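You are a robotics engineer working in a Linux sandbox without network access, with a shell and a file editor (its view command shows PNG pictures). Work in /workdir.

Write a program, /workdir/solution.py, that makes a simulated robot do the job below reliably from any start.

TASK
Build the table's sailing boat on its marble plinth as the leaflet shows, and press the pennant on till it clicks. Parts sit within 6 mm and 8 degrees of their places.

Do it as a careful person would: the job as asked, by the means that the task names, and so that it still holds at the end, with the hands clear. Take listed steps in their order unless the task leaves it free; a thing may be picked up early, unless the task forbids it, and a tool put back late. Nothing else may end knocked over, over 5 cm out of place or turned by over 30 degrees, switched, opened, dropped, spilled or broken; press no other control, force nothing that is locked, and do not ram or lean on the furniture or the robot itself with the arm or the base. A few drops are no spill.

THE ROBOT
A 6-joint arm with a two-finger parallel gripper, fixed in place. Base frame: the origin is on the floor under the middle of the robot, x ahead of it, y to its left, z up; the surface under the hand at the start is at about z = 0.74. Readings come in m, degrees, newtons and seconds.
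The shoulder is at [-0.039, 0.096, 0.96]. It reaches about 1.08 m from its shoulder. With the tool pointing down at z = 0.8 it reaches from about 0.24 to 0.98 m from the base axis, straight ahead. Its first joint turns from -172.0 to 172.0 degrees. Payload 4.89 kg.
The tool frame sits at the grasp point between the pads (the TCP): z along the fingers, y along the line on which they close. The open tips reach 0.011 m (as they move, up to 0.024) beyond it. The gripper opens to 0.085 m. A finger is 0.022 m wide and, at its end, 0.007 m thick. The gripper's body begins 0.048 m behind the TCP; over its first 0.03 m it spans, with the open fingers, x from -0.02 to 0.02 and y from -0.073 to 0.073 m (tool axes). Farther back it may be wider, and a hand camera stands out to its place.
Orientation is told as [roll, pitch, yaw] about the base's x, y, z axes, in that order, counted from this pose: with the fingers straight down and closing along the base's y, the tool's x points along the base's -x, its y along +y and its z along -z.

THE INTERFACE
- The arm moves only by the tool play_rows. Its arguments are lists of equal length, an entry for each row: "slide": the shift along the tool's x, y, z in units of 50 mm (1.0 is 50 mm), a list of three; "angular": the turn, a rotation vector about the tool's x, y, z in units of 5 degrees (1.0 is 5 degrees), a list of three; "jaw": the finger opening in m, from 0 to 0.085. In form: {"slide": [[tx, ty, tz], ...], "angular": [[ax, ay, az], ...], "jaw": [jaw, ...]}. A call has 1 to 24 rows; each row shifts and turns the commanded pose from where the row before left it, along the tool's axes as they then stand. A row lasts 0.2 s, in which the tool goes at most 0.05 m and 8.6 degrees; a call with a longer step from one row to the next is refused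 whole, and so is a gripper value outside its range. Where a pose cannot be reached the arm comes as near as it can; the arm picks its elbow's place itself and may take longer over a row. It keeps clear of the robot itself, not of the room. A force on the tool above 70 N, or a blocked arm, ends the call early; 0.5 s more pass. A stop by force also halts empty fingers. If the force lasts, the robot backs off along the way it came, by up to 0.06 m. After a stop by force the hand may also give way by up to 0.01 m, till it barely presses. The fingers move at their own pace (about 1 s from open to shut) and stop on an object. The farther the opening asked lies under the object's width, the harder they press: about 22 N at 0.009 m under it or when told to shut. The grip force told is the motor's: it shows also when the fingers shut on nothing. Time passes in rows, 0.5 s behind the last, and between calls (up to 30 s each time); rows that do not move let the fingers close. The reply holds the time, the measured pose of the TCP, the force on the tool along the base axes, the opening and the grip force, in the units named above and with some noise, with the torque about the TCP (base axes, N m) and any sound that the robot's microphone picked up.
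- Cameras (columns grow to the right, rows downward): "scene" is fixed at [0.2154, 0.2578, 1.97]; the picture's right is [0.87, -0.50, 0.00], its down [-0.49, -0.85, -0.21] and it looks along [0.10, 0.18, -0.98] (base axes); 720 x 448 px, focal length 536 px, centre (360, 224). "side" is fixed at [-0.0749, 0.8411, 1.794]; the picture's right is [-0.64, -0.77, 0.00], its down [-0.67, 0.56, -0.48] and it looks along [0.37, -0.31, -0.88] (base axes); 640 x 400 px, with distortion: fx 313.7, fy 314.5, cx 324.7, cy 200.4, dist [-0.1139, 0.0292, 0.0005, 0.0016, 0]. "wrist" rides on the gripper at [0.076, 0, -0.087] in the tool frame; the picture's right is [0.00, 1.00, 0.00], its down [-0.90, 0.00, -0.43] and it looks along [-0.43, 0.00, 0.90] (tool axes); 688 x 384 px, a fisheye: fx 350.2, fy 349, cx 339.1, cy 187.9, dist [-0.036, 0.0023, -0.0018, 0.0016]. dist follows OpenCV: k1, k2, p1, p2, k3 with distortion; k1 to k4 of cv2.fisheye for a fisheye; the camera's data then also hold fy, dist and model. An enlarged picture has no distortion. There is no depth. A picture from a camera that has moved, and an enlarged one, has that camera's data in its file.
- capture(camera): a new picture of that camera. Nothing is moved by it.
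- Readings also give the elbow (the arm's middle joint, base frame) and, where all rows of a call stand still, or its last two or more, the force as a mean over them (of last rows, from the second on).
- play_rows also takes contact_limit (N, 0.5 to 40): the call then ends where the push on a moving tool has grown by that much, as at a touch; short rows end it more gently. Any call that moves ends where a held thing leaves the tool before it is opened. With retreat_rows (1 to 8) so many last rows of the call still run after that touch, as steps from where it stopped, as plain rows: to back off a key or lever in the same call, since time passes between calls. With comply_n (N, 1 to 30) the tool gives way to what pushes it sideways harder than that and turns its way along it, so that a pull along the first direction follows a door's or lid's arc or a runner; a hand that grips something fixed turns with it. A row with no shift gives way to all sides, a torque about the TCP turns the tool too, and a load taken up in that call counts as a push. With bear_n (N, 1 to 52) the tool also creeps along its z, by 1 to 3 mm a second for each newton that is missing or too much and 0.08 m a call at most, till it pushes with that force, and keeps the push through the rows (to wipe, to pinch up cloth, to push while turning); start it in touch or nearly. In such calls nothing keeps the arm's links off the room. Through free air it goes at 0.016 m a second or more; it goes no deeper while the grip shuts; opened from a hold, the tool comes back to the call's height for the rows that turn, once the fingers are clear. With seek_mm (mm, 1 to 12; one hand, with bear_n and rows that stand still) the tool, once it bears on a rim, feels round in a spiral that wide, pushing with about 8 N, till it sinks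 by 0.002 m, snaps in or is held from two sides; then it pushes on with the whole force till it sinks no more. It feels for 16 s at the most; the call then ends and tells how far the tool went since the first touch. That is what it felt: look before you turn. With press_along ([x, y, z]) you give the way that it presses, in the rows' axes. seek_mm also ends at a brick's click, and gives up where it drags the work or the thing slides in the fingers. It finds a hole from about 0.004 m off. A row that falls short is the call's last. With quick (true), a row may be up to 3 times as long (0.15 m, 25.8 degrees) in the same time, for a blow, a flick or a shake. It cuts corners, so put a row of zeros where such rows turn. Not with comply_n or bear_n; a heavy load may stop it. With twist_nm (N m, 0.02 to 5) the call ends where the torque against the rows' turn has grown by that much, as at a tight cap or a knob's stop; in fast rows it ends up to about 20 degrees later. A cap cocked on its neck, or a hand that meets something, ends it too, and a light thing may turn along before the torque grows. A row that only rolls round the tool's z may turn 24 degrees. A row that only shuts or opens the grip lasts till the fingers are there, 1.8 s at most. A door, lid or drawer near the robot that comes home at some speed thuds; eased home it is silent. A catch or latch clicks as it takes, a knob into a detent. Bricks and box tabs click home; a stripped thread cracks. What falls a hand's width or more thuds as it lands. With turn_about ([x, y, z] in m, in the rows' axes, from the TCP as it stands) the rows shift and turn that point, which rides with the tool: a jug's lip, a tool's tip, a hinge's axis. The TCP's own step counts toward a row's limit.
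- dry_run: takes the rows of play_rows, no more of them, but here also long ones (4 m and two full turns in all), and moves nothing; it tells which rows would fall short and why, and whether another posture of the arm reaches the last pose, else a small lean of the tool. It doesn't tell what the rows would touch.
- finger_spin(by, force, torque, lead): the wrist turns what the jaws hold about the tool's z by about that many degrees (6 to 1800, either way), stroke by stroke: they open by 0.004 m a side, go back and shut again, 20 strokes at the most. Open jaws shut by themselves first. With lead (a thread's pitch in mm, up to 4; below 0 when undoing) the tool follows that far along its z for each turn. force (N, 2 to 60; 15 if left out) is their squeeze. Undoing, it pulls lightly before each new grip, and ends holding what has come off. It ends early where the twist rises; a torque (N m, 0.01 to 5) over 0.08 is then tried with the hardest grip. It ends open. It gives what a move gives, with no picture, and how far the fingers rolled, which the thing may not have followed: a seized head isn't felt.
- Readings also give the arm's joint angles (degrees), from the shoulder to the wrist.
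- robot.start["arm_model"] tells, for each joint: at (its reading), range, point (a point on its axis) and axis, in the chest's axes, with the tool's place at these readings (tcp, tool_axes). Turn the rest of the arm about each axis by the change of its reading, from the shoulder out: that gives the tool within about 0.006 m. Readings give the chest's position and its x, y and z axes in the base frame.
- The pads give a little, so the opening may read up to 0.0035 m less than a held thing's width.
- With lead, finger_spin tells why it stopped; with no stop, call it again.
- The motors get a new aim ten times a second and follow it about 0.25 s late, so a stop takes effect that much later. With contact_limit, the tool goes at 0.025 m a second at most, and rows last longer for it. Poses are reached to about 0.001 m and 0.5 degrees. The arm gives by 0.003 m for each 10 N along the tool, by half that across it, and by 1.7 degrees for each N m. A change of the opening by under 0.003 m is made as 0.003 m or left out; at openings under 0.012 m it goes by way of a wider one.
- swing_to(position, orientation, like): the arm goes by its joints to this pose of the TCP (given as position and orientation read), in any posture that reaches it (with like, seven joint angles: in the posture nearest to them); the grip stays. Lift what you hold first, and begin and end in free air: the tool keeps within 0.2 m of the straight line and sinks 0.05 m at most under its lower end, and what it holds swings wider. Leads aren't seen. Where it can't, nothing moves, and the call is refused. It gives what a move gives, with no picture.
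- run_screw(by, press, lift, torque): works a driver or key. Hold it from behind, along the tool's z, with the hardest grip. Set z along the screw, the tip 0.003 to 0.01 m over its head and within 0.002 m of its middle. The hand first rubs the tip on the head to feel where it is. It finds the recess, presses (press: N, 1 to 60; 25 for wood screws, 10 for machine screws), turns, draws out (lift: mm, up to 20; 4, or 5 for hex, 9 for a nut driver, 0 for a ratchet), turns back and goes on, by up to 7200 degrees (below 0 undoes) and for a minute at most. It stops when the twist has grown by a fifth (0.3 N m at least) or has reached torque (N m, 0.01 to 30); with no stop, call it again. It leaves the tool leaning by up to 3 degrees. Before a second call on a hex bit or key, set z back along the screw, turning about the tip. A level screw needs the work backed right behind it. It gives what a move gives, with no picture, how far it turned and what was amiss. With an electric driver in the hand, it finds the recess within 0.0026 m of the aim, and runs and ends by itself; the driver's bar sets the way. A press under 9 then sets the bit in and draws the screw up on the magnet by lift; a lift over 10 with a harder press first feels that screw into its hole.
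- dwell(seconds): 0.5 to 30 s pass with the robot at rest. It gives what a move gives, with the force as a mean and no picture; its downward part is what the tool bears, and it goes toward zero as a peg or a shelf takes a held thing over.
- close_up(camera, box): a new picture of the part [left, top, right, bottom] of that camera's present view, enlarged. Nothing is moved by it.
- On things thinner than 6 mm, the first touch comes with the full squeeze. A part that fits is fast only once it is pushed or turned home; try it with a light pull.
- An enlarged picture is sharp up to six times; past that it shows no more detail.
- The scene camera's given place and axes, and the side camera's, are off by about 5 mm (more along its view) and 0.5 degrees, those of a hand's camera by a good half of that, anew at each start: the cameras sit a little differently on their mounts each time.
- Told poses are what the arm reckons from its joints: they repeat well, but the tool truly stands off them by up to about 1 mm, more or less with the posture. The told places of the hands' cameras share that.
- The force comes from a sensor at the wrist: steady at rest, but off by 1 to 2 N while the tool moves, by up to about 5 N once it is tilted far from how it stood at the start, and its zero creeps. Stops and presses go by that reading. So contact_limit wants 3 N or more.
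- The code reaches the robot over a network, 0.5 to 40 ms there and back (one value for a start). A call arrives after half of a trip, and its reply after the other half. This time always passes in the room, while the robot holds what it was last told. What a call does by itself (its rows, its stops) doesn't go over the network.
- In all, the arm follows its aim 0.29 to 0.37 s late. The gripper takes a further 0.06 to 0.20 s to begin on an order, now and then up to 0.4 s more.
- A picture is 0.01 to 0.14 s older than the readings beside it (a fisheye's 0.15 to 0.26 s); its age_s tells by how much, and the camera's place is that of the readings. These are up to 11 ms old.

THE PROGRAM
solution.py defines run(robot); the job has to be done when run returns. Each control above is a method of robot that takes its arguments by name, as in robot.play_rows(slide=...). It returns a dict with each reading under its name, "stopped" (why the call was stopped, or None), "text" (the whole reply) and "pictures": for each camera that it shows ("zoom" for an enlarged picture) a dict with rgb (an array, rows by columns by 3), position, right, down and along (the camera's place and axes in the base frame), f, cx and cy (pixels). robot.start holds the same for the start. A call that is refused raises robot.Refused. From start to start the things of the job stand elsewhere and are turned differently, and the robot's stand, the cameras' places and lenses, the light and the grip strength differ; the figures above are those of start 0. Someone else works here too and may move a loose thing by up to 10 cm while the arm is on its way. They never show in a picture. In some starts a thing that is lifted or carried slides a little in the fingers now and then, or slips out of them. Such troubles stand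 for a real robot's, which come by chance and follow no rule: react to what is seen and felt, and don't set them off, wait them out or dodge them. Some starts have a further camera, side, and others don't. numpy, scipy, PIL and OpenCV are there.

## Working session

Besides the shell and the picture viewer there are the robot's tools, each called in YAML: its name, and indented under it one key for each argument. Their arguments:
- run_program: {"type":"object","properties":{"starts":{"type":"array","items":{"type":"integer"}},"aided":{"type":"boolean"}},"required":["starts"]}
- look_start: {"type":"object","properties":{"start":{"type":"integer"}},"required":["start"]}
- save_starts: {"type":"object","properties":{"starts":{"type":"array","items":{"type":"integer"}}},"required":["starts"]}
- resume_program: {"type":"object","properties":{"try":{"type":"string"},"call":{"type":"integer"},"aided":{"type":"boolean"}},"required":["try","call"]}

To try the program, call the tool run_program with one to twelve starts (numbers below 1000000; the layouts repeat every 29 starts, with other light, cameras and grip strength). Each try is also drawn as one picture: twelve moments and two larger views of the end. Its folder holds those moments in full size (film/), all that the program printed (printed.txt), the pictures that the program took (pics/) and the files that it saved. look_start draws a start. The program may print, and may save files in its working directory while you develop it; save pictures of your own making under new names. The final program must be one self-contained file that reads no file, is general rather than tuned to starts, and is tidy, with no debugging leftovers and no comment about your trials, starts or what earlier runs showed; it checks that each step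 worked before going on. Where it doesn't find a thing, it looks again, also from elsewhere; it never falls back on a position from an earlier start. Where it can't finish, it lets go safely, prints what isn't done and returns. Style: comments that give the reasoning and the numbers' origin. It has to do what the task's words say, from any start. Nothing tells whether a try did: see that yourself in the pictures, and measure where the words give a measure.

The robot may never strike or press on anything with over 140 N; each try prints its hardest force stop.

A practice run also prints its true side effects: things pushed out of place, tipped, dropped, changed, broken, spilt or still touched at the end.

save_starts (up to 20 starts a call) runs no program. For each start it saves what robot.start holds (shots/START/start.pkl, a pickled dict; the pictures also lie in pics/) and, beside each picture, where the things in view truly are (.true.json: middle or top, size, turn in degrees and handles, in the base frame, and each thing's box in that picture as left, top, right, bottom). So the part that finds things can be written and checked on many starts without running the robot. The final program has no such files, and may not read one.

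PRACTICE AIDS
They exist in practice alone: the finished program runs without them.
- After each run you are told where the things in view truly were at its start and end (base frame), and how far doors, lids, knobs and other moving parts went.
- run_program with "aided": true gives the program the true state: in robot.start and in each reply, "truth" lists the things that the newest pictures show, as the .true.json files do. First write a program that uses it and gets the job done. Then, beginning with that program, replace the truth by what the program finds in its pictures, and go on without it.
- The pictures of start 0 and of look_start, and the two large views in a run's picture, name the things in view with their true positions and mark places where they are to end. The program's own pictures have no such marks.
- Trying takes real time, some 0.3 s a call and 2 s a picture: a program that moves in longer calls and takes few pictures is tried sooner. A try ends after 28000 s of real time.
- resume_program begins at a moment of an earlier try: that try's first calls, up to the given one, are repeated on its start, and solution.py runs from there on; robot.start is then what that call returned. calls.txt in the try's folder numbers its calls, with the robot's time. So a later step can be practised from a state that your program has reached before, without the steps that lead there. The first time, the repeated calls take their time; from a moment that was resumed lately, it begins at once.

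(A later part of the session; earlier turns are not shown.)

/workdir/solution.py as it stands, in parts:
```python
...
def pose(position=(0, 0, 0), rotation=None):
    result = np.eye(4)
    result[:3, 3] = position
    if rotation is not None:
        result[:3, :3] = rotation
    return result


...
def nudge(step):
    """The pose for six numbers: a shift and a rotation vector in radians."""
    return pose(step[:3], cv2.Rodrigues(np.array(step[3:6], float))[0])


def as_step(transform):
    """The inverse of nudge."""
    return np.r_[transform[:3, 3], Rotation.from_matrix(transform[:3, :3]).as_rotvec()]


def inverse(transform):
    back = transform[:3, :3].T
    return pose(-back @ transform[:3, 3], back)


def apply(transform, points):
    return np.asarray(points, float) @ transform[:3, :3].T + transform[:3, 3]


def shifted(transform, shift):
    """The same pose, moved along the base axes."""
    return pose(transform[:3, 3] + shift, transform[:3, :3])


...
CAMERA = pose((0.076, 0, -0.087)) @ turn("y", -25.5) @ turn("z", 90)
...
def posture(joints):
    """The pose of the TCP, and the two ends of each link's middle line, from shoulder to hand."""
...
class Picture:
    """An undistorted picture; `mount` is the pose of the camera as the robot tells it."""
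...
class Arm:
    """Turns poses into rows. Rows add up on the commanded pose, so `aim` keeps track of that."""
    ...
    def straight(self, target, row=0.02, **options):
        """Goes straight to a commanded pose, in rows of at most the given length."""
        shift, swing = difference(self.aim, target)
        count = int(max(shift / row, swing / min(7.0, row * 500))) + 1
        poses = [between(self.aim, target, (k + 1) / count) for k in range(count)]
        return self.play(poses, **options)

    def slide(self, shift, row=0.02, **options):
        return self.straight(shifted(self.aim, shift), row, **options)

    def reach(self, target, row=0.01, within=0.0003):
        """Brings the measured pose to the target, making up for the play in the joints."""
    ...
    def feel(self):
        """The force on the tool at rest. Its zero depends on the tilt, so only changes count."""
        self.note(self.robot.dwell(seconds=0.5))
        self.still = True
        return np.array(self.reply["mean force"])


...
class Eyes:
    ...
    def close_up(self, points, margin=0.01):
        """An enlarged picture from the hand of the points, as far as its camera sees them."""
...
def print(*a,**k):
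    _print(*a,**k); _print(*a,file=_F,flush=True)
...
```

```bash
cd /workdir; cat dev/hooks.py | cut -c1-260; awk '{ if (match($0,/^\[ *[0-9]+/)) c=substr($0,2,RLENGTH-1)+0; if (c>=391 && c<=460) print }' runs/030_start30/log.txt | grep -av "fit#" | cut -c1-200
```

```text
# ---- development hooks (not part of the final program)
import time as _time, pickle as _pickle, traceback as _tb
np.set_printoptions(precision=2, suppress=True, linewidth=200)
_NAMES={'boat hull':'hull','blue cabin':'cabin','red lifebuoy':'lifebuoy','steering wheel':'wheel','boat rudder':'rudder','blue mizzen sail':'mizzen','orange jib sail':'jib','white main sail':'main sail','red pennant':'pennant','marble plinth':'plinth'}
_G={'depth':0,'n':0,'call':0,'t':0.0,'truth':{},'pic':0}
_F=open('log.txt','w')
_print=print
def print(*a,**k):
    _print(*a,**k); _print(*a,file=_F,flush=True)
def _log(*a): _print(f"[{_G['call']:3d} {_G['t']:5.0f}]"+' '*_G['depth'],*a,file=_F,flush=True)
def _name(shape): return next((n for n,s in SHAPES.items() if s is shape),'assembly')
def _d(a,b):
    s=as_step(inverse(a)@b); return f"{s[:3]*1000} {np.degrees(s[3:])}"
class _Robot:
    def __init__(s,r): s.r=r; s.start=r.start; s.Refused=r.Refused
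    def __getattr__(s,k):
        def f(**kw):
            r=getattr(s.r,k)(**kw); _G['call']+=1; _G['t']=r.get('time',_G['t'])
            if k in('capture','close_up'):
                _G['pic']+=1
                for v in r['pictures'].values(): v['call']=_G['call']
            for t in r.get('truth',[]): _G['truth'][_NAMES.get(t['name'],t['name'])]=t
            if k in('play_rows','dwell'):
                extra=[l for l in r['text'].split('\n') if not l.startswith(('time','position','orientation','contact_force','wrist_torque','grip_','joint','elbow','chest'))and l.strip()]
                if r['stopped'] or 'contact_limit' in kw or 'bear_n' in kw or any('sound' in l or 'hear' in l or 'click' in l or 'thud' in l for l in extra) or np.abs(r['contact_force']).max()>7:
                    _log('.',len(kw.get('jaw',[])),kw.get('contact_limit',''),np.array(r['position'])*1000,'F',r['contact_force'],'w',r['grip_width'],' '.join(extra)[:150])
            return r
        return f
_pinit=Picture.__init__
def _pi(s,data,*a): _pinit(s,data,*a); s.call=data.get('call',0); s.jaw=a[1] if a else None
Picture.__init__=_pi
_C=open('corpus.pk','wb')
def _bodies(b): return [(_name(s),p) for s,p in b]
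def _record(pictures,shape,place,spread,others,width,frame,t,new):
    import sys
    f=sys._getframe(); st=[]
    while f: st.append(f.f_code.co_name); f=f.f_back
    ps=[dict(call=p.call,camera=p.camera,play=p.play,hidden=np.packbits(p.hidden) if p.hidden.any() else None,cloth=p.cloth,jaw=p.jaw,hand=_bodies(p.hand)) for p in pictures]
    _pickle.dump(dict(n=_G['n']+1,pics=ps,name=_name(shape),place=place,spread=spread,others=_bodies(others),width=width,frame=frame,truth=t,new=new,stack=st),_C); _C.flush()
_fit=fit
def fit(pictures,shape,place,spread,others=(),width=0.004,frame=None):
    R=_fit(pictures,shape,place,spread,others,width,frame); new,q=R[:2]; n=_name(shape)
    _record(pictures,shape,place,spread,others,width,frame,_G['truth'].get(n),new)
    t=_G['truth'].get(n); e='' if t is None else f" err {(apply(new,shape.middle)-t['centre'])*1000}"
    _G['n']+=1; _log(f"fit#{_G['n']} {n} q={q:.2f} d={R.doubt:.2f} moved {_d(place,new)}{e}")
    ims=[]
    for p in pictures:
        im=np.ascontiguousarray(p.rgb.astype(np.uint8)); o=Outline(p,shape,new,others).search(.0006)
        ok=(np.abs(o.misfit(new))<np.maximum(.0004,o.scale))&(o.weight>.3) if len(o.points) else []
        for px,g,f in zip(o.pixels,ok,o.faint): cv2.circle(im,tuple(np.round(px*8).astype(int)),8,(0,255,255) if f else (0,0,255) if g else (255,0,255),-1,cv2.LINE_AA,3)
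        ims.append(cv2.resize(im,(im.shape[1]*688//im.shape[0],688)))
    cv2.imwrite(f"f{_G['n']:03d}_{n.replace(' ','')}.jpg",np.hstack(ims)[...,::-1],[1,85])
    return R
_calibrate=calibrate
def calibrate(pictures,bodies,*a):
    r=_calibrate(pictures,bodies,*a); _log('calibrate',_d(np.eye(4),r[0]),'body',_d(bodies[0][1],r[1].place),np.round(r[1][1:],2)); return r
def _wrap(cls,k):
    f=getattr(cls,k)
    def g(s,*a,**kw):
        _log(k,*[x for x in a if isinstance(x,(str,tuple,float))]); _G['depth']+=1; t=_time.process_time()
        try: r=f(s,*a,**kw)
        finally: _G['depth']-=1
        if isinstance(r,(bool,np.bool_,str)): _log(k,'->',r)
        if k=='route' and r:
            h=s.tools[r[0]]; _log('route ->',r[1].carrier,'w',s.widths[r[0]],'tcp',h[:3,3]*1000,'z',h[:3,2],f'{_time.process_time()-t:.1f}s')
        if k in('build','survey') and cls is Builder:
            _pickle.dump((s.world.places,s.world.cloth,s.eyes.wrist_fix,s.eyes.scene.camera,s.eyes.table_pixels,_G['call']),open(f"state_{a[0].replace(' ','') if a else 'survey'}{'_2' if a and a[0] in _G.setdefault('built',[]) else ''}.pkl",'wb'))
            if a: _G['built'].append(a[0])
            if a: _log('DONE',a[0],_d(s.world.place_of(s.world.berths[a[0]]),s.world.places[a[0]]),f'cpu {_time.process_time():.0f} pics',_G['pic'])
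        return r
    setattr(cls,k,g)
for _c,_ks in ((Builder,'pick shove grasp study take_aim lower press_pennant release lay_down build survey'),(Scout,'relocate identify find measure refresh look_into_block calibrate_wrist'),(Planner,'route fallback')):
    for _k in _ks.split():
        if hasattr(_c,_k): _wrap(_c,_k)
_play=Arm.play
def _pl(s,poses,**kw):
    d=difference(s.aim,poses[0])
    if d[0]>.05 or d[1]>8.6: _log('LONG FIRST ROW',d,s.joints,s.aim[:3,3],poses[0][:3,3])
    r=_play(s,poses,**kw); d=difference(s.aim,s.tool)
    if d[0]>.002 or d[1]>1: _log('aim off',np.array(d)*(1000,1),s.joints)
    return r
Arm.play=_pl
_feel=Arm.feel
def _fl(s):
    r=_feel(s)
    if __import__('sys')._getframe(1).f_code.co_name!='rest': _log('feel',r,s.tool[:3,3]*1000,s.width)
    return r
Arm.feel=_fl
_presence=Evidence.presence
def _pres(s,shape,place,reach=1):
    r=_presence(s,shape,place,reach); _G.setdefault('pres',[]).append(f"{_name(shape)[:4]} {r[0]:.2f}/{r[1]:.1f}"); return r
Evidence.presence=_pres
_log0=_log
def _log(*a):
    if _G.get('pres'): _log0('presence',', '.join(_G.pop('pres')))
    _log0(*a)
_study=Builder.study
def _st(s):
    if s.arm.part in LAY: LAY.remove(s.arm.part); _log('TEST LAY'); return False
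    return _study(s)
Builder.study=_st
_aim=Builder.take_aim
def _ta(s,d): return _aim(s,d) and s.arm.part not in LAY
Builder.take_aim=_ta
_go=Arm.go
def _g(s,room,target,opening=OPEN):
    if s.part in DROP:
        rng=_G.setdefault('rng',np.random.default_rng(int(abs(s.tool[0,3])*1e4)+len(DROP)))
        if rng.random()<.65:
            DROP.remove(s.part); rows=room.path(s.joints,joints_for(target),s.width,s.load)
            s.play(rows[:int(len(rows)*rng.random())+1]); _log('TEST DROP',s.part,s.tool[:3,3]*1000)
            s.grip(min(OPEN,s.width+.02)); s.grip(0); s.rest(); s.check_held()
    return _go(s,room,target,opening)
Arm.go=_g
_run=run
def run(robot):
    if RESUME:
        places,cloth,wf,sc,tp,_G['call']=_pickle.loads(RESUME)
        def survey(s):
            s.world.cloth,s.eyes.wrist_fix,s.eyes.scene.camera,s.eyes.table_pixels=cloth,wf,sc,tp
            for n in ['leaflet','plinth',*SPARE_X,*STEPS]:
                if n in places: s.world.set(n,places[n])
        Builder.survey=survey
        for c in ('wrist','scene'):
            if c not in robot.start.get('pictures',{}): robot.start.setdefault('pictures',{})[c]=robot.capture(camera=c)['pictures'][c]; _G['call']+=1
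    try: _run(_Robot(robot))
    except Exception: print(_tb.format_exc())
    _log('end cpu',_time.process_time(),'pics',_G['pic'])
[391   653]  take_aim -> True
[391   653]  lower
[397   661]   . 24 4 [ 517.4  409.3 1024.7] F [0.2, 0.2, 0.3] w 0.0109 stopped in row 6: the force on the tool changed by as much as was asked; the commanded pose now lies on the row's line, as far al
[398   662]   . 24 7 [ 517.5  409.4 1024.7] F [0.5, 0.1, 0.3] w 0.0109 stopped in row 6: the force on the tool changed by as much as was asked; the commanded pose now lies on the row's line, as far al
[404   669]   . 24 4 [ 517.7  408.6 1024.7] F [0.5, 0.0, 0.3] w 0.0109 stopped in row 7: the force on the tool changed by as much as was asked; the commanded pose now lies on the row's line, as far al
[405   671]   . 24 7 [ 517.4  408.4 1024.7] F [0.6, -0.1, 0.3] w 0.0109 stopped in row 6: the force on the tool changed by as much as was asked; the commanded pose now lies on the row's line, as far a
[411   677]   . 24 4 [ 516.9  410.6 1024.6] F [0.0, 0.2, 0.0] w 0.0109 stopped in row 7: the force on the tool changed by as much as was asked; the commanded pose now lies on the row's line, as far al
[412   679]   . 24 7 [ 517.   410.6 1024.6] F [-0.1, 0.1, 0.1] w 0.0109 stopped in row 5: the force on the tool changed by as much as was asked; the commanded pose now lies on the row's line, as far a
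[418   685]   . 24 4 [ 516.5  410.2 1024.6] F [-0.2, 0.2, 0.8] w 0.0109 stopped in row 6: the force on the tool changed by as much as was asked; the commanded pose now lies on the row's line, as far a
[419   687]   . 24 7 [ 516.3  410.1 1024.5] F [0.8, 0.0, 0.2] w 0.0109 stopped in row 6: the force on the tool changed by as much as was asked; the commanded pose now lies on the row's line, as far al
[423   695]   . 24 4 [ 515.6  408.6 1004.8] F [0.1, -0.2, 3.3] w 0.0109 
[424   696]   . 24 4 [ 515.7  408.7 1004.8] F [0.3, 0.3, 0.5] w 0.0109 stopped in row 4: the force on the tool changed by as much as was asked; the commanded pose now lies on the row's line, as far al
[425   698]   . 24 7 [ 515.9  408.7 1004.8] F [0.4, -0.1, 0.2] w 0.0109 stopped in row 6: the force on the tool changed by as much as was asked; the commanded pose now lies on the row's line, as far a
[427   702]  lower -> False
[427   702]  study
[431   710]  study -> True
[431   710]  take_aim 0.7
[434   716]  take_aim -> True
[434   716]  lower
[440   727]   . 24 4 [ 517.   409.9 1004.5] F [-0.4, -0.3, -0.3] w 0.0109 
[441   728]   . 24 4 [ 516.9  409.9 1004.5] F [-0.4, -0.2, -0.1] w 0.0109 stopped in row 3: the force on the tool changed by as much as was asked; the commanded pose now lies on the row's line, as far
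[442   730]   . 24 7 [ 517.   410.  1004.5] F [-0.1, -0.1, -0.1] w 0.0109 stopped in row 6: the force on the tool changed by as much as was asked; the commanded pose now lies on the row's line, as far
[444   734]  lower -> False
[444   734]  study
[448   740]  study -> True
[448   740]  take_aim 0.8
[451   746]  take_aim -> True
[451   746]  lower
[457   758]   . 24 4 [ 515.4  410.4 1004.4] F [0.1, 0.5, 0.1] w 0.0109 stopped in row 24: the force on the tool changed by as much as was asked; the commanded pose now lies on the row's line, as far a
[458   759]   . 24 7 [ 515.5  410.5 1004.4] F [0.4, 0.7, 0.1] w 0.0109 stopped in row 5: the force on the tool changed by as much as was asked; the commanded pose now lies on the row's line, as far al
[460   763]  lower -> False
[460   763]  lay_down
```

```bash
cd /workdir; grep -a -c "lower -> False" runs/02[5-8]_*/log.txt runs/030_*/log.txt | grep -v ":0"; sed -n 430,445p runs/030_start30/calls.txt | cut -c1-400
```

```text
runs/028_start30/log.txt:3
runs/028_start39/log.txt:1
runs/028_start42/log.txt:1
runs/030_start30/log.txt:3
430 709.7 s close_up
431 709.8 s close_up
432 714.6 s play_rows
433 715.6 s dwell
434 715.7 s close_up
435 717.6 s play_rows
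436 718.7 s play_rows
437 719.5 s play_rows
438 720.4 s play_rows
439 721.3 s play_rows
440 726.8 s play_rows
441 727.9 s play_rows
442 729.6 s play_rows
443 732.7 s play_rows
444 733.5 s play_rows
445 739.1 s play_rows
```

```bash
cd /workdir; ls runs/030_start30 | head -20; ls runs/030_start30/pics | head -5; cat runs/030_start30/pics/$(ls runs/030_start30/pics | grep json | sed -n 20p)
```

```text
calls.txt
corpus.pk
f001_leaflet.jpg
f002_leaflet.jpg
f003_leaflet.jpg
f004_plinth.jpg
f005_plinth.jpg
f006_plinth.jpg
f007_sailblock.jpg
f008_sailblock.jpg
f009_sailblock.jpg
f010_fittingsblock.jpg
f011_fittingsblock.jpg
f012_fittingsblock.jpg
f013_hull.jpg
f014_hull.jpg
f015_hull.jpg
f016_sailblock.jpg
f017_sailblock.jpg
f018_plinth.jpg
000_scene.json
000_scene.png
000_side.json
000_side.png
000_wrist.json
{"position": [0.7286, 0.4895, 1.0768], "right": [0.2547, -0.967, -0.0034], "down": [-0.7345, -0.1958, 0.6498], "along": [-0.629, -0.163, -0.7601], "f": 668.6, "cx": 290.3, "cy": 350.6, "age_s": 0.162}
```

```bash
cd /workdir; cat src/*.py > solution.py; cat >> solution.py <<'EOF'


def run(robot):
    np.set_printoptions(precision=2, suppress=True, linewidth=200)
    arm = Arm(robot)
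    def cam():
        d = robot.close_up(camera="wrist", box=[200, 100, 400, 300])["pictures"]["zoom"]
        return Picture(d).mount
    rng = np.random.default_rng(0)
    home = arm.tool
    for k in range(8):
        target = home @ nudge(np.r_[rng.normal(0, .02, 3), rng.normal(0, .15, 3)])
        arm.reach(target, 0.01)
        o = []
        for _ in range(6):
            arm.feel()
            o.append(as_step(inverse(target) @ arm.tool))
        o = np.array(o) * np.r_[[1000] * 3, [57.3] * 3]
        c = as_step(inverse(target) @ cam() @ inverse(CAMERA)) * np.r_[[1000] * 3, [57.3] * 3]
        j = as_step(inverse(target) @ posture(arm.joints)[0]) * np.r_[[1000] * 3, [57.3] * 3]
        print("mean", o.mean(0), "sd", o.std(0), "cam", c, "joints", j, arm.reply["orientation"], arm.reply["joint angles"])
EOF
```

```text
(no output)
```

run_program:
  starts: [30]
  aided: true

```text
start 30: the program ran to its end; ended at 80 s after 82 calls; force stops 0; side effects: none; picture: runs/031_start30/film.png
truly, at the start (base frame, m): boat hull middle [0.595, 0.483, 0.771], turned -43.0 degrees; blue cabin middle [0.818, 0.195, 0.75], turned -177.0 degrees; red lifebuoy middle [0.307, 0.844, 0.745], turned 47.0 degrees; steering wheel middle [0.354, 0.399, 0.748], turned 8.0 degrees; boat rudder middle [0.636, 0.54, 0.746], turned -39.0 degrees; blue mizzen sail middle [0.359, 0.635, 0.816], turned -32.0 degrees; orange jib sail middle [0.666, 0.212, 0.83], turned -53.0 degrees; white main sail middle [0.379, 0.706, 0.846], turned -32.0 degrees; red pennant middle [0.63, 0.143, 0.781], turned -53.0 degrees; sail block middle [0.353, 0.681, 0.755], turned -32.0 degrees
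truly, at the end (base frame, m): boat hull middle [0.595, 0.483, 0.771], turned -43.0 degrees; blue cabin middle [0.818, 0.195, 0.75], turned -177.0 degrees; red lifebuoy middle [0.307, 0.844, 0.745], turned 47.0 degrees; steering wheel middle [0.354, 0.399, 0.748], turned 8.0 degrees; boat rudder middle [0.636, 0.54, 0.746], turned -39.0 degrees; blue mizzen sail middle [0.359, 0.635, 0.816], turned -32.0 degrees; orange jib sail middle [0.666, 0.212, 0.83], turned -53.0 degrees; white main sail middle [0.379, 0.706, 0.846], turned -32.0 degrees; red pennant middle [0.63, 0.143, 0.781], turned -53.0 degrees; sail block middle [0.353, 0.681, 0.755], turned -32.0 degrees
mean [ 0.09 -0.06  0.09  0.02 -0.17  0.02] sd [0. 0. 0. 0. 0. 0.] cam [ 0.09  0.41  1.14 -0.05 -0.09 -0.01] joints [-0.22  0.32 -0.06 -0.05 -0.16  0.02] [-0.8, -4.8, -3.1] [71.1, -4.7, 0.0, 111.9, 107.8, 94.8, 74.2]
mean [ 0.34  0.83  0.2   0.29 -0.14 -0.39] sd [0. 0. 0. 0. 0. 0.] cam [ 0.45  1.25  1.3   0.24 -0.14 -0.45] joints [ 0.07  0.9   0.63  0.3  -0.15 -0.35] [10.6, -5.5, -0.5] [73.5, -8.4, 0.0, 114.7, 118.0, 92.3, 73.3]
mean [-0.66 -0.19  0.36 -0.28 -0.01  0.26] sd [0. 0. 0. 0. 0. 0.] cam [-1.11  0.32  1.64 -0.31 -0.01  0.25] joints [-0.96  0.2   0.16 -0.36 -0.06  0.31] [6.5, -4.8, 2.2] [63.0, -9.8, 0.0, 112.8, 111.1, 91.0, 60.5]
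mean [ 0.18 -0.03  0.16 -0.03 -0.31  0.04] sd [0. 0. 0. 0. 0. 0.] cam [ 0.17  0.91  1.03 -0.07 -0.28  0.02] joints [ 0.19  0.09  0.11 -0.05 -0.31  0.05] [-11.6, -6.3, -2.4] [74.7, 4.1, 0.0, 98.9, 93.0, 98.6, 78.5]
mean [ 0.62 -0.52  0.06 -0.17 -0.07  0.43] sd [0. 0. 0. 0. 0. 0.] cam [ 0.61  0.14  0.96 -0.2   0.02  0.42] joints [ 0.97 -0.53 -0.36 -0.16 -0.01  0.41] [8.2, -3.8, -2.6] [71.4, -10.1, 0.0, 114.8, 113.6, 91.3, 73.6]
mean [-0.14 -0.28  0.4   0.12 -0.15 -0.42] sd [0. 0. 0. 0. 0. 0.] cam [-0.31  0.71  1.33  0.03 -0.06 -0.42] joints [ 0.23  0.29  0.36  0.04 -0.1  -0.46] [-4.8, 1.6, -2.7] [65.8, -3.0, 0.0, 106.5, 98.5, 90.2, 68.4]
mean [ 0.39  0.31 -0.51 -0.1  -0.12 -0.14] sd [0.01 0.01 0.05 0.   0.   0.  ] cam [ 0.47  1.37  0.53 -0.13 -0.05 -0.12] joints [ 0.41 -0.   -0.05 -0.05 -0.15 -0.12] [-11.6, -12.2, -11.7] [73.6, 2.8, 0.0, 103.4, 95.3, 102.9, 87.8]
mean [-0.01  0.3  -0.09  0.06  0.02 -0.12] sd [0.   0.   0.   0.   0.05 0.  ] cam [-0.38  1.05  0.84  0.06  0.07 -0.18] joints [-0.56  0.37 -0.03  0.08 -0.03 -0.1 ] [0.8, 12.8, -16.7] [65.3, -5.0, 0.0, 111.4, 105.4, 77.3, 82.0]
```

```bash
cd /workdir; cat src/*.py > solution.py; cat >> solution.py <<'EOF'


def reach2(self, target, row=0.01, within=0.0003, point=(0, 0, 0), gain=0.9):
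    self.straight(target, row)
    at = pose(point)
    for n in range(4):
        error = as_step(inverse(self.tool @ at) @ target @ at)
        error[3:] *= np.degrees(np.linalg.norm(error[3:])) > 0.6
        if np.linalg.norm(error[:3]) < within and not error[3:].any():
            break
        self.straight(self.aim @ at @ nudge(gain * error) @ inverse(at), row)
    return n


def run(robot):
    np.set_printoptions(precision=2, suppress=True, linewidth=200)
    arm = Arm(robot)
    rng = np.random.default_rng(0)
    home = shifted(arm.tool, (0.2, 0, 0.05))
    arm.straight(home)
    tip = (0, 0, 0.19)
    res = {0: [], 1: []}
    for k in range(24):
        target = home @ nudge(np.r_[rng.normal(0, .03, 3), rng.normal(0, .1, 3)])
        side = rng.normal(0, .04, 2)
        for mode in (0, 1):
            arm.straight(target @ pose((*side, -0.05)))
            arm.straight(target @ pose((0, 0, -0.007)), 0.004)
            n = reach2(arm, target, 0.004, point=tip) if mode else (arm.reach(target, 0.004) or 0)
            off = lambda: np.linalg.norm((apply(inverse(target) @ arm.tool, tip))[:2]) * 1000
            r = [n, off()]
            arm.straight(arm.aim @ pose((0, 0, 0.004)), 0.001); r.append(off())
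            arm.straight(arm.aim @ pose((0, 0, 0.020)), 0.002); r.append(off())
            res[mode].append(r)
    for mode in (0, 1):
        a = np.array(res[mode]); print(mode, "mean", a.mean(0), "max", a.max(0))
EOF
```

```text
(no output)
```

run_program:
  starts: [30,58]
  aided: true

```text
start 30: the program ran to its end; ended at 704 s after 408 calls; force stops 0; side effects: none; picture: runs/032_start30/film.png
truly, at the start (base frame, m): boat hull middle [0.595, 0.483, 0.771], turned -43.0 degrees; blue cabin middle [0.818, 0.195, 0.75], turned -177.0 degrees; red lifebuoy middle [0.307, 0.844, 0.745], turned 47.0 degrees; steering wheel middle [0.354, 0.399, 0.748], turned 8.0 degrees; boat rudder middle [0.636, 0.54, 0.746], turned -39.0 degrees; blue mizzen sail middle [0.359, 0.635, 0.816], turned -32.0 degrees; orange jib sail middle [0.666, 0.212, 0.83], turned -53.0 degrees; white main sail middle [0.379, 0.706, 0.846], turned -32.0 degrees; red pennant middle [0.63, 0.143, 0.781], turned -53.0 degrees; sail block middle [0.353, 0.681, 0.755], turned -32.0 degrees
truly, at the end (base frame, m): boat hull middle [0.595, 0.483, 0.771], turned -43.0 degrees; blue cabin middle [0.818, 0.195, 0.75], turned -177.0 degrees; red lifebuoy middle [0.307, 0.844, 0.745], turned 47.0 degrees; steering wheel middle [0.354, 0.399, 0.748], turned 8.0 degrees; boat rudder middle [0.636, 0.54, 0.746], turned -39.0 degrees; blue mizzen sail middle [0.359, 0.635, 0.816], turned -32.0 degrees; orange jib sail middle [0.666, 0.212, 0.83], turned -53.0 degrees; white main sail middle [0.379, 0.706, 0.846], turned -32.0 degrees; red pennant middle [0.63, 0.143, 0.781], turned -53.0 degrees; marble plinth middle [0.499, 0.428, 0.763], turned -45.0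 degrees; sail block middle [0.353, 0.681, 0.755], turned -32.0 degrees
0 mean [0.   0.79 0.83 0.85] max [0.   1.36 1.32 1.79]
1 mean [2.88 0.58 0.46 0.55] max [3.   1.2  0.9  1.16]

start 58: the program ran to its end; ended at 705 s after 409 calls; force stops 0; side effects: none; picture: runs/032_start58/film.png
truly, at the start (base frame, m): boat hull middle [0.327, 0.724, 0.771], turned 126.0 degrees; blue cabin middle [0.787, 0.045, 0.75], turned -19.0 degrees; red lifebuoy middle [0.023, 0.821, 0.745], turned -62.0 degrees; steering wheel middle [0.055, 0.67, 0.748], turned 14.0 degrees; boat rudder middle [0.67, 0.378, 0.746], turned -53.0 degrees; blue mizzen sail middle [0.242, 0.52, 0.816], turned -34.0 degrees; orange jib sail middle [0.656, 0.205, 0.83], turned -33.0 degrees; white main sail middle [0.265, 0.589, 0.846], turned -34.0 degrees; red pennant middle [0.647, 0.128, 0.781], turned -33.0 degrees; sail block middle [0.238, 0.565, 0.755], turned -34.0 degrees
truly, at the end (base frame, m): boat hull middle [0.327, 0.724, 0.771], turned 126.0 degrees; blue cabin middle [0.787, 0.045, 0.75], turned -19.0 degrees; red lifebuoy middle [0.023, 0.821, 0.745], turned -62.0 degrees; steering wheel middle [0.055, 0.67, 0.748], turned 14.0 degrees; boat rudder middle [0.67, 0.378, 0.746], turned -53.0 degrees; blue mizzen sail middle [0.242, 0.52, 0.816], turned -34.0 degrees; orange jib sail middle [0.656, 0.205, 0.83], turned -33.0 degrees; white main sail middle [0.265, 0.589, 0.846], turned -34.0 degrees; red pennant middle [0.647, 0.128, 0.781], turned -33.0 degrees; sail block middle [0.238, 0.565, 0.755], turned -34.0 degrees; marble plinth middle [0.428, 0.428, 0.763], turned -45.0 degrees
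0 mean [0.   0.91 1.01 0.98] max [0.   1.67 1.82 1.73]
1 mean [2.96 0.57 0.51 0.52] max [3.   1.05 1.05 1.2 ]
```

```bash
cd /workdir; cat src/*.py > solution.py; cat >> solution.py <<'EOF'


def lateral(self, target, point):
    error = apply(target, point) - apply(self.tool, point)
    return error - (error @ target[:3, 2]) * target[:3, 2]


def reachA(self, target, point):
    self.straight(target, 0.004)
    for n in range(8):
        error = lateral(self, target, point)
        if np.linalg.norm(error) < 0.0003:
            break
        self.slide(error)
    return n


def reachC(self, target, point):
    for n in range(5):
        self.slide(0.8 * lateral(self, target, point) + 0.007 / 5 * target[:3, 2])
    return n


def reachD(self, target, point):
    self.straight(target, 0.004)
    for n in range(8):
        error = lateral(self, target, point)
        if np.linalg.norm(error) < 0.0003:
            break
        self.slide(0.6 * error)
    return n


def run(robot):
    np.set_printoptions(precision=2, suppress=True, linewidth=200)
    arm = Arm(robot)
    rng = np.random.default_rng(0)
    home = shifted(arm.tool, (0.2, 0, 0.05))
    arm.straight(home)
    tip = (0, 0, 0.19)
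    res = {0: [], 1: [], 2: []}
    for k in range(20):
        target = home @ nudge(np.r_[rng.normal(0, .03, 3), rng.normal(0, .1, 3)])
        side = rng.normal(0, .04, 2)
        for mode in res:
            arm.straight(target @ pose((*side, -0.05)))
            arm.straight(target @ pose((0, 0, -0.007)), 0.004)
            n = (reachA, reachC, reachD)[mode](arm, target, tip)
            off = lambda: np.linalg.norm((apply(inverse(target) @ arm.tool, tip))[:2]) * 1000
            r = [n, off()]
            arm.straight(arm.aim @ pose((0, 0, 0.004)), 0.001); r.append(off())
            arm.straight(arm.aim @ pose((0, 0, 0.020)), 0.002); r.append(off())
            res[mode].append(r)
    for mode in res:
        a = np.array(res[mode]); print(mode, "mean", a.mean(0), "max", a.max(0))
EOF
```

```text
(no output)
```

run_program:
  starts: [30,58]
  aided: true

```text
start 30: the program ran to its end; ended at 957 s after 614 calls; force stops 0; side effects: none; picture: runs/033_start30/film.png
truly, at the start (base frame, m): boat hull middle [0.595, 0.483, 0.771], turned -43.0 degrees; blue cabin middle [0.818, 0.195, 0.75], turned -177.0 degrees; red lifebuoy middle [0.307, 0.844, 0.745], turned 47.0 degrees; steering wheel middle [0.354, 0.399, 0.748], turned 8.0 degrees; boat rudder middle [0.636, 0.54, 0.746], turned -39.0 degrees; blue mizzen sail middle [0.359, 0.635, 0.816], turned -32.0 degrees; orange jib sail middle [0.666, 0.212, 0.83], turned -53.0 degrees; white main sail middle [0.379, 0.706, 0.846], turned -32.0 degrees; red pennant middle [0.63, 0.143, 0.781], turned -53.0 degrees; sail block middle [0.353, 0.681, 0.755], turned -32.0 degrees
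truly, at the end (base frame, m): boat hull middle [0.595, 0.483, 0.771], turned -43.0 degrees; blue cabin middle [0.818, 0.195, 0.75], turned -177.0 degrees; red lifebuoy middle [0.307, 0.844, 0.745], turned 47.0 degrees; steering wheel middle [0.354, 0.399, 0.748], turned 8.0 degrees; boat rudder middle [0.636, 0.54, 0.746], turned -39.0 degrees; blue mizzen sail middle [0.359, 0.635, 0.816], turned -32.0 degrees; orange jib sail middle [0.666, 0.212, 0.83], turned -53.0 degrees; white main sail middle [0.379, 0.706, 0.846], turned -32.0 degrees; red pennant middle [0.63, 0.143, 0.781], turned -53.0 degrees; marble plinth middle [0.499, 0.428, 0.763], turned -45.0 degrees; sail block middle [0.353, 0.681, 0.755], turned -32.0 degrees
0 mean [4.15 0.34 0.38 0.54] max [7.   0.71 0.79 1.09]
1 mean [4.   0.36 0.55 0.59] max [4.   0.72 1.1  1.14]
2 mean [6.1  0.47 0.46 0.43] max [7.   0.92 0.81 1.35]

start 58: the program ran to its end; ended at 946 s after 605 calls; force stops 0; side effects: none; picture: runs/033_start58/film.png
truly, at the start (base frame, m): boat hull middle [0.327, 0.724, 0.771], turned 126.0 degrees; blue cabin middle [0.787, 0.045, 0.75], turned -19.0 degrees; red lifebuoy middle [0.023, 0.821, 0.745], turned -62.0 degrees; steering wheel middle [0.055, 0.67, 0.748], turned 14.0 degrees; boat rudder middle [0.67, 0.378, 0.746], turned -53.0 degrees; blue mizzen sail middle [0.242, 0.52, 0.816], turned -34.0 degrees; orange jib sail middle [0.656, 0.205, 0.83], turned -33.0 degrees; white main sail middle [0.265, 0.589, 0.846], turned -34.0 degrees; red pennant middle [0.647, 0.128, 0.781], turned -33.0 degrees; sail block middle [0.238, 0.565, 0.755], turned -34.0 degrees
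truly, at the end (base frame, m): boat hull middle [0.327, 0.724, 0.771], turned 126.0 degrees; blue cabin middle [0.787, 0.045, 0.75], turned -19.0 degrees; red lifebuoy middle [0.023, 0.821, 0.745], turned -62.0 degrees; steering wheel middle [0.055, 0.67, 0.748], turned 14.0 degrees; boat rudder middle [0.67, 0.378, 0.746], turned -53.0 degrees; blue mizzen sail middle [0.242, 0.52, 0.816], turned -34.0 degrees; orange jib sail middle [0.656, 0.205, 0.83], turned -33.0 degrees; white main sail middle [0.265, 0.589, 0.846], turned -34.0 degrees; red pennant middle [0.647, 0.128, 0.781], turned -33.0 degrees; sail block middle [0.238, 0.565, 0.755], turned -34.0 degrees; marble plinth middle [0.428, 0.428, 0.763], turned -45.0 degrees
0 mean [4.55 0.35 0.51 0.51] max [7.   0.9  1.06 1.  ]
1 mean [4.   0.35 0.54 0.52] max [4.   0.83 1.   0.88]
2 mean [5.3  0.36 0.43 0.57] max [7.   1.26 1.17 1.17]
```

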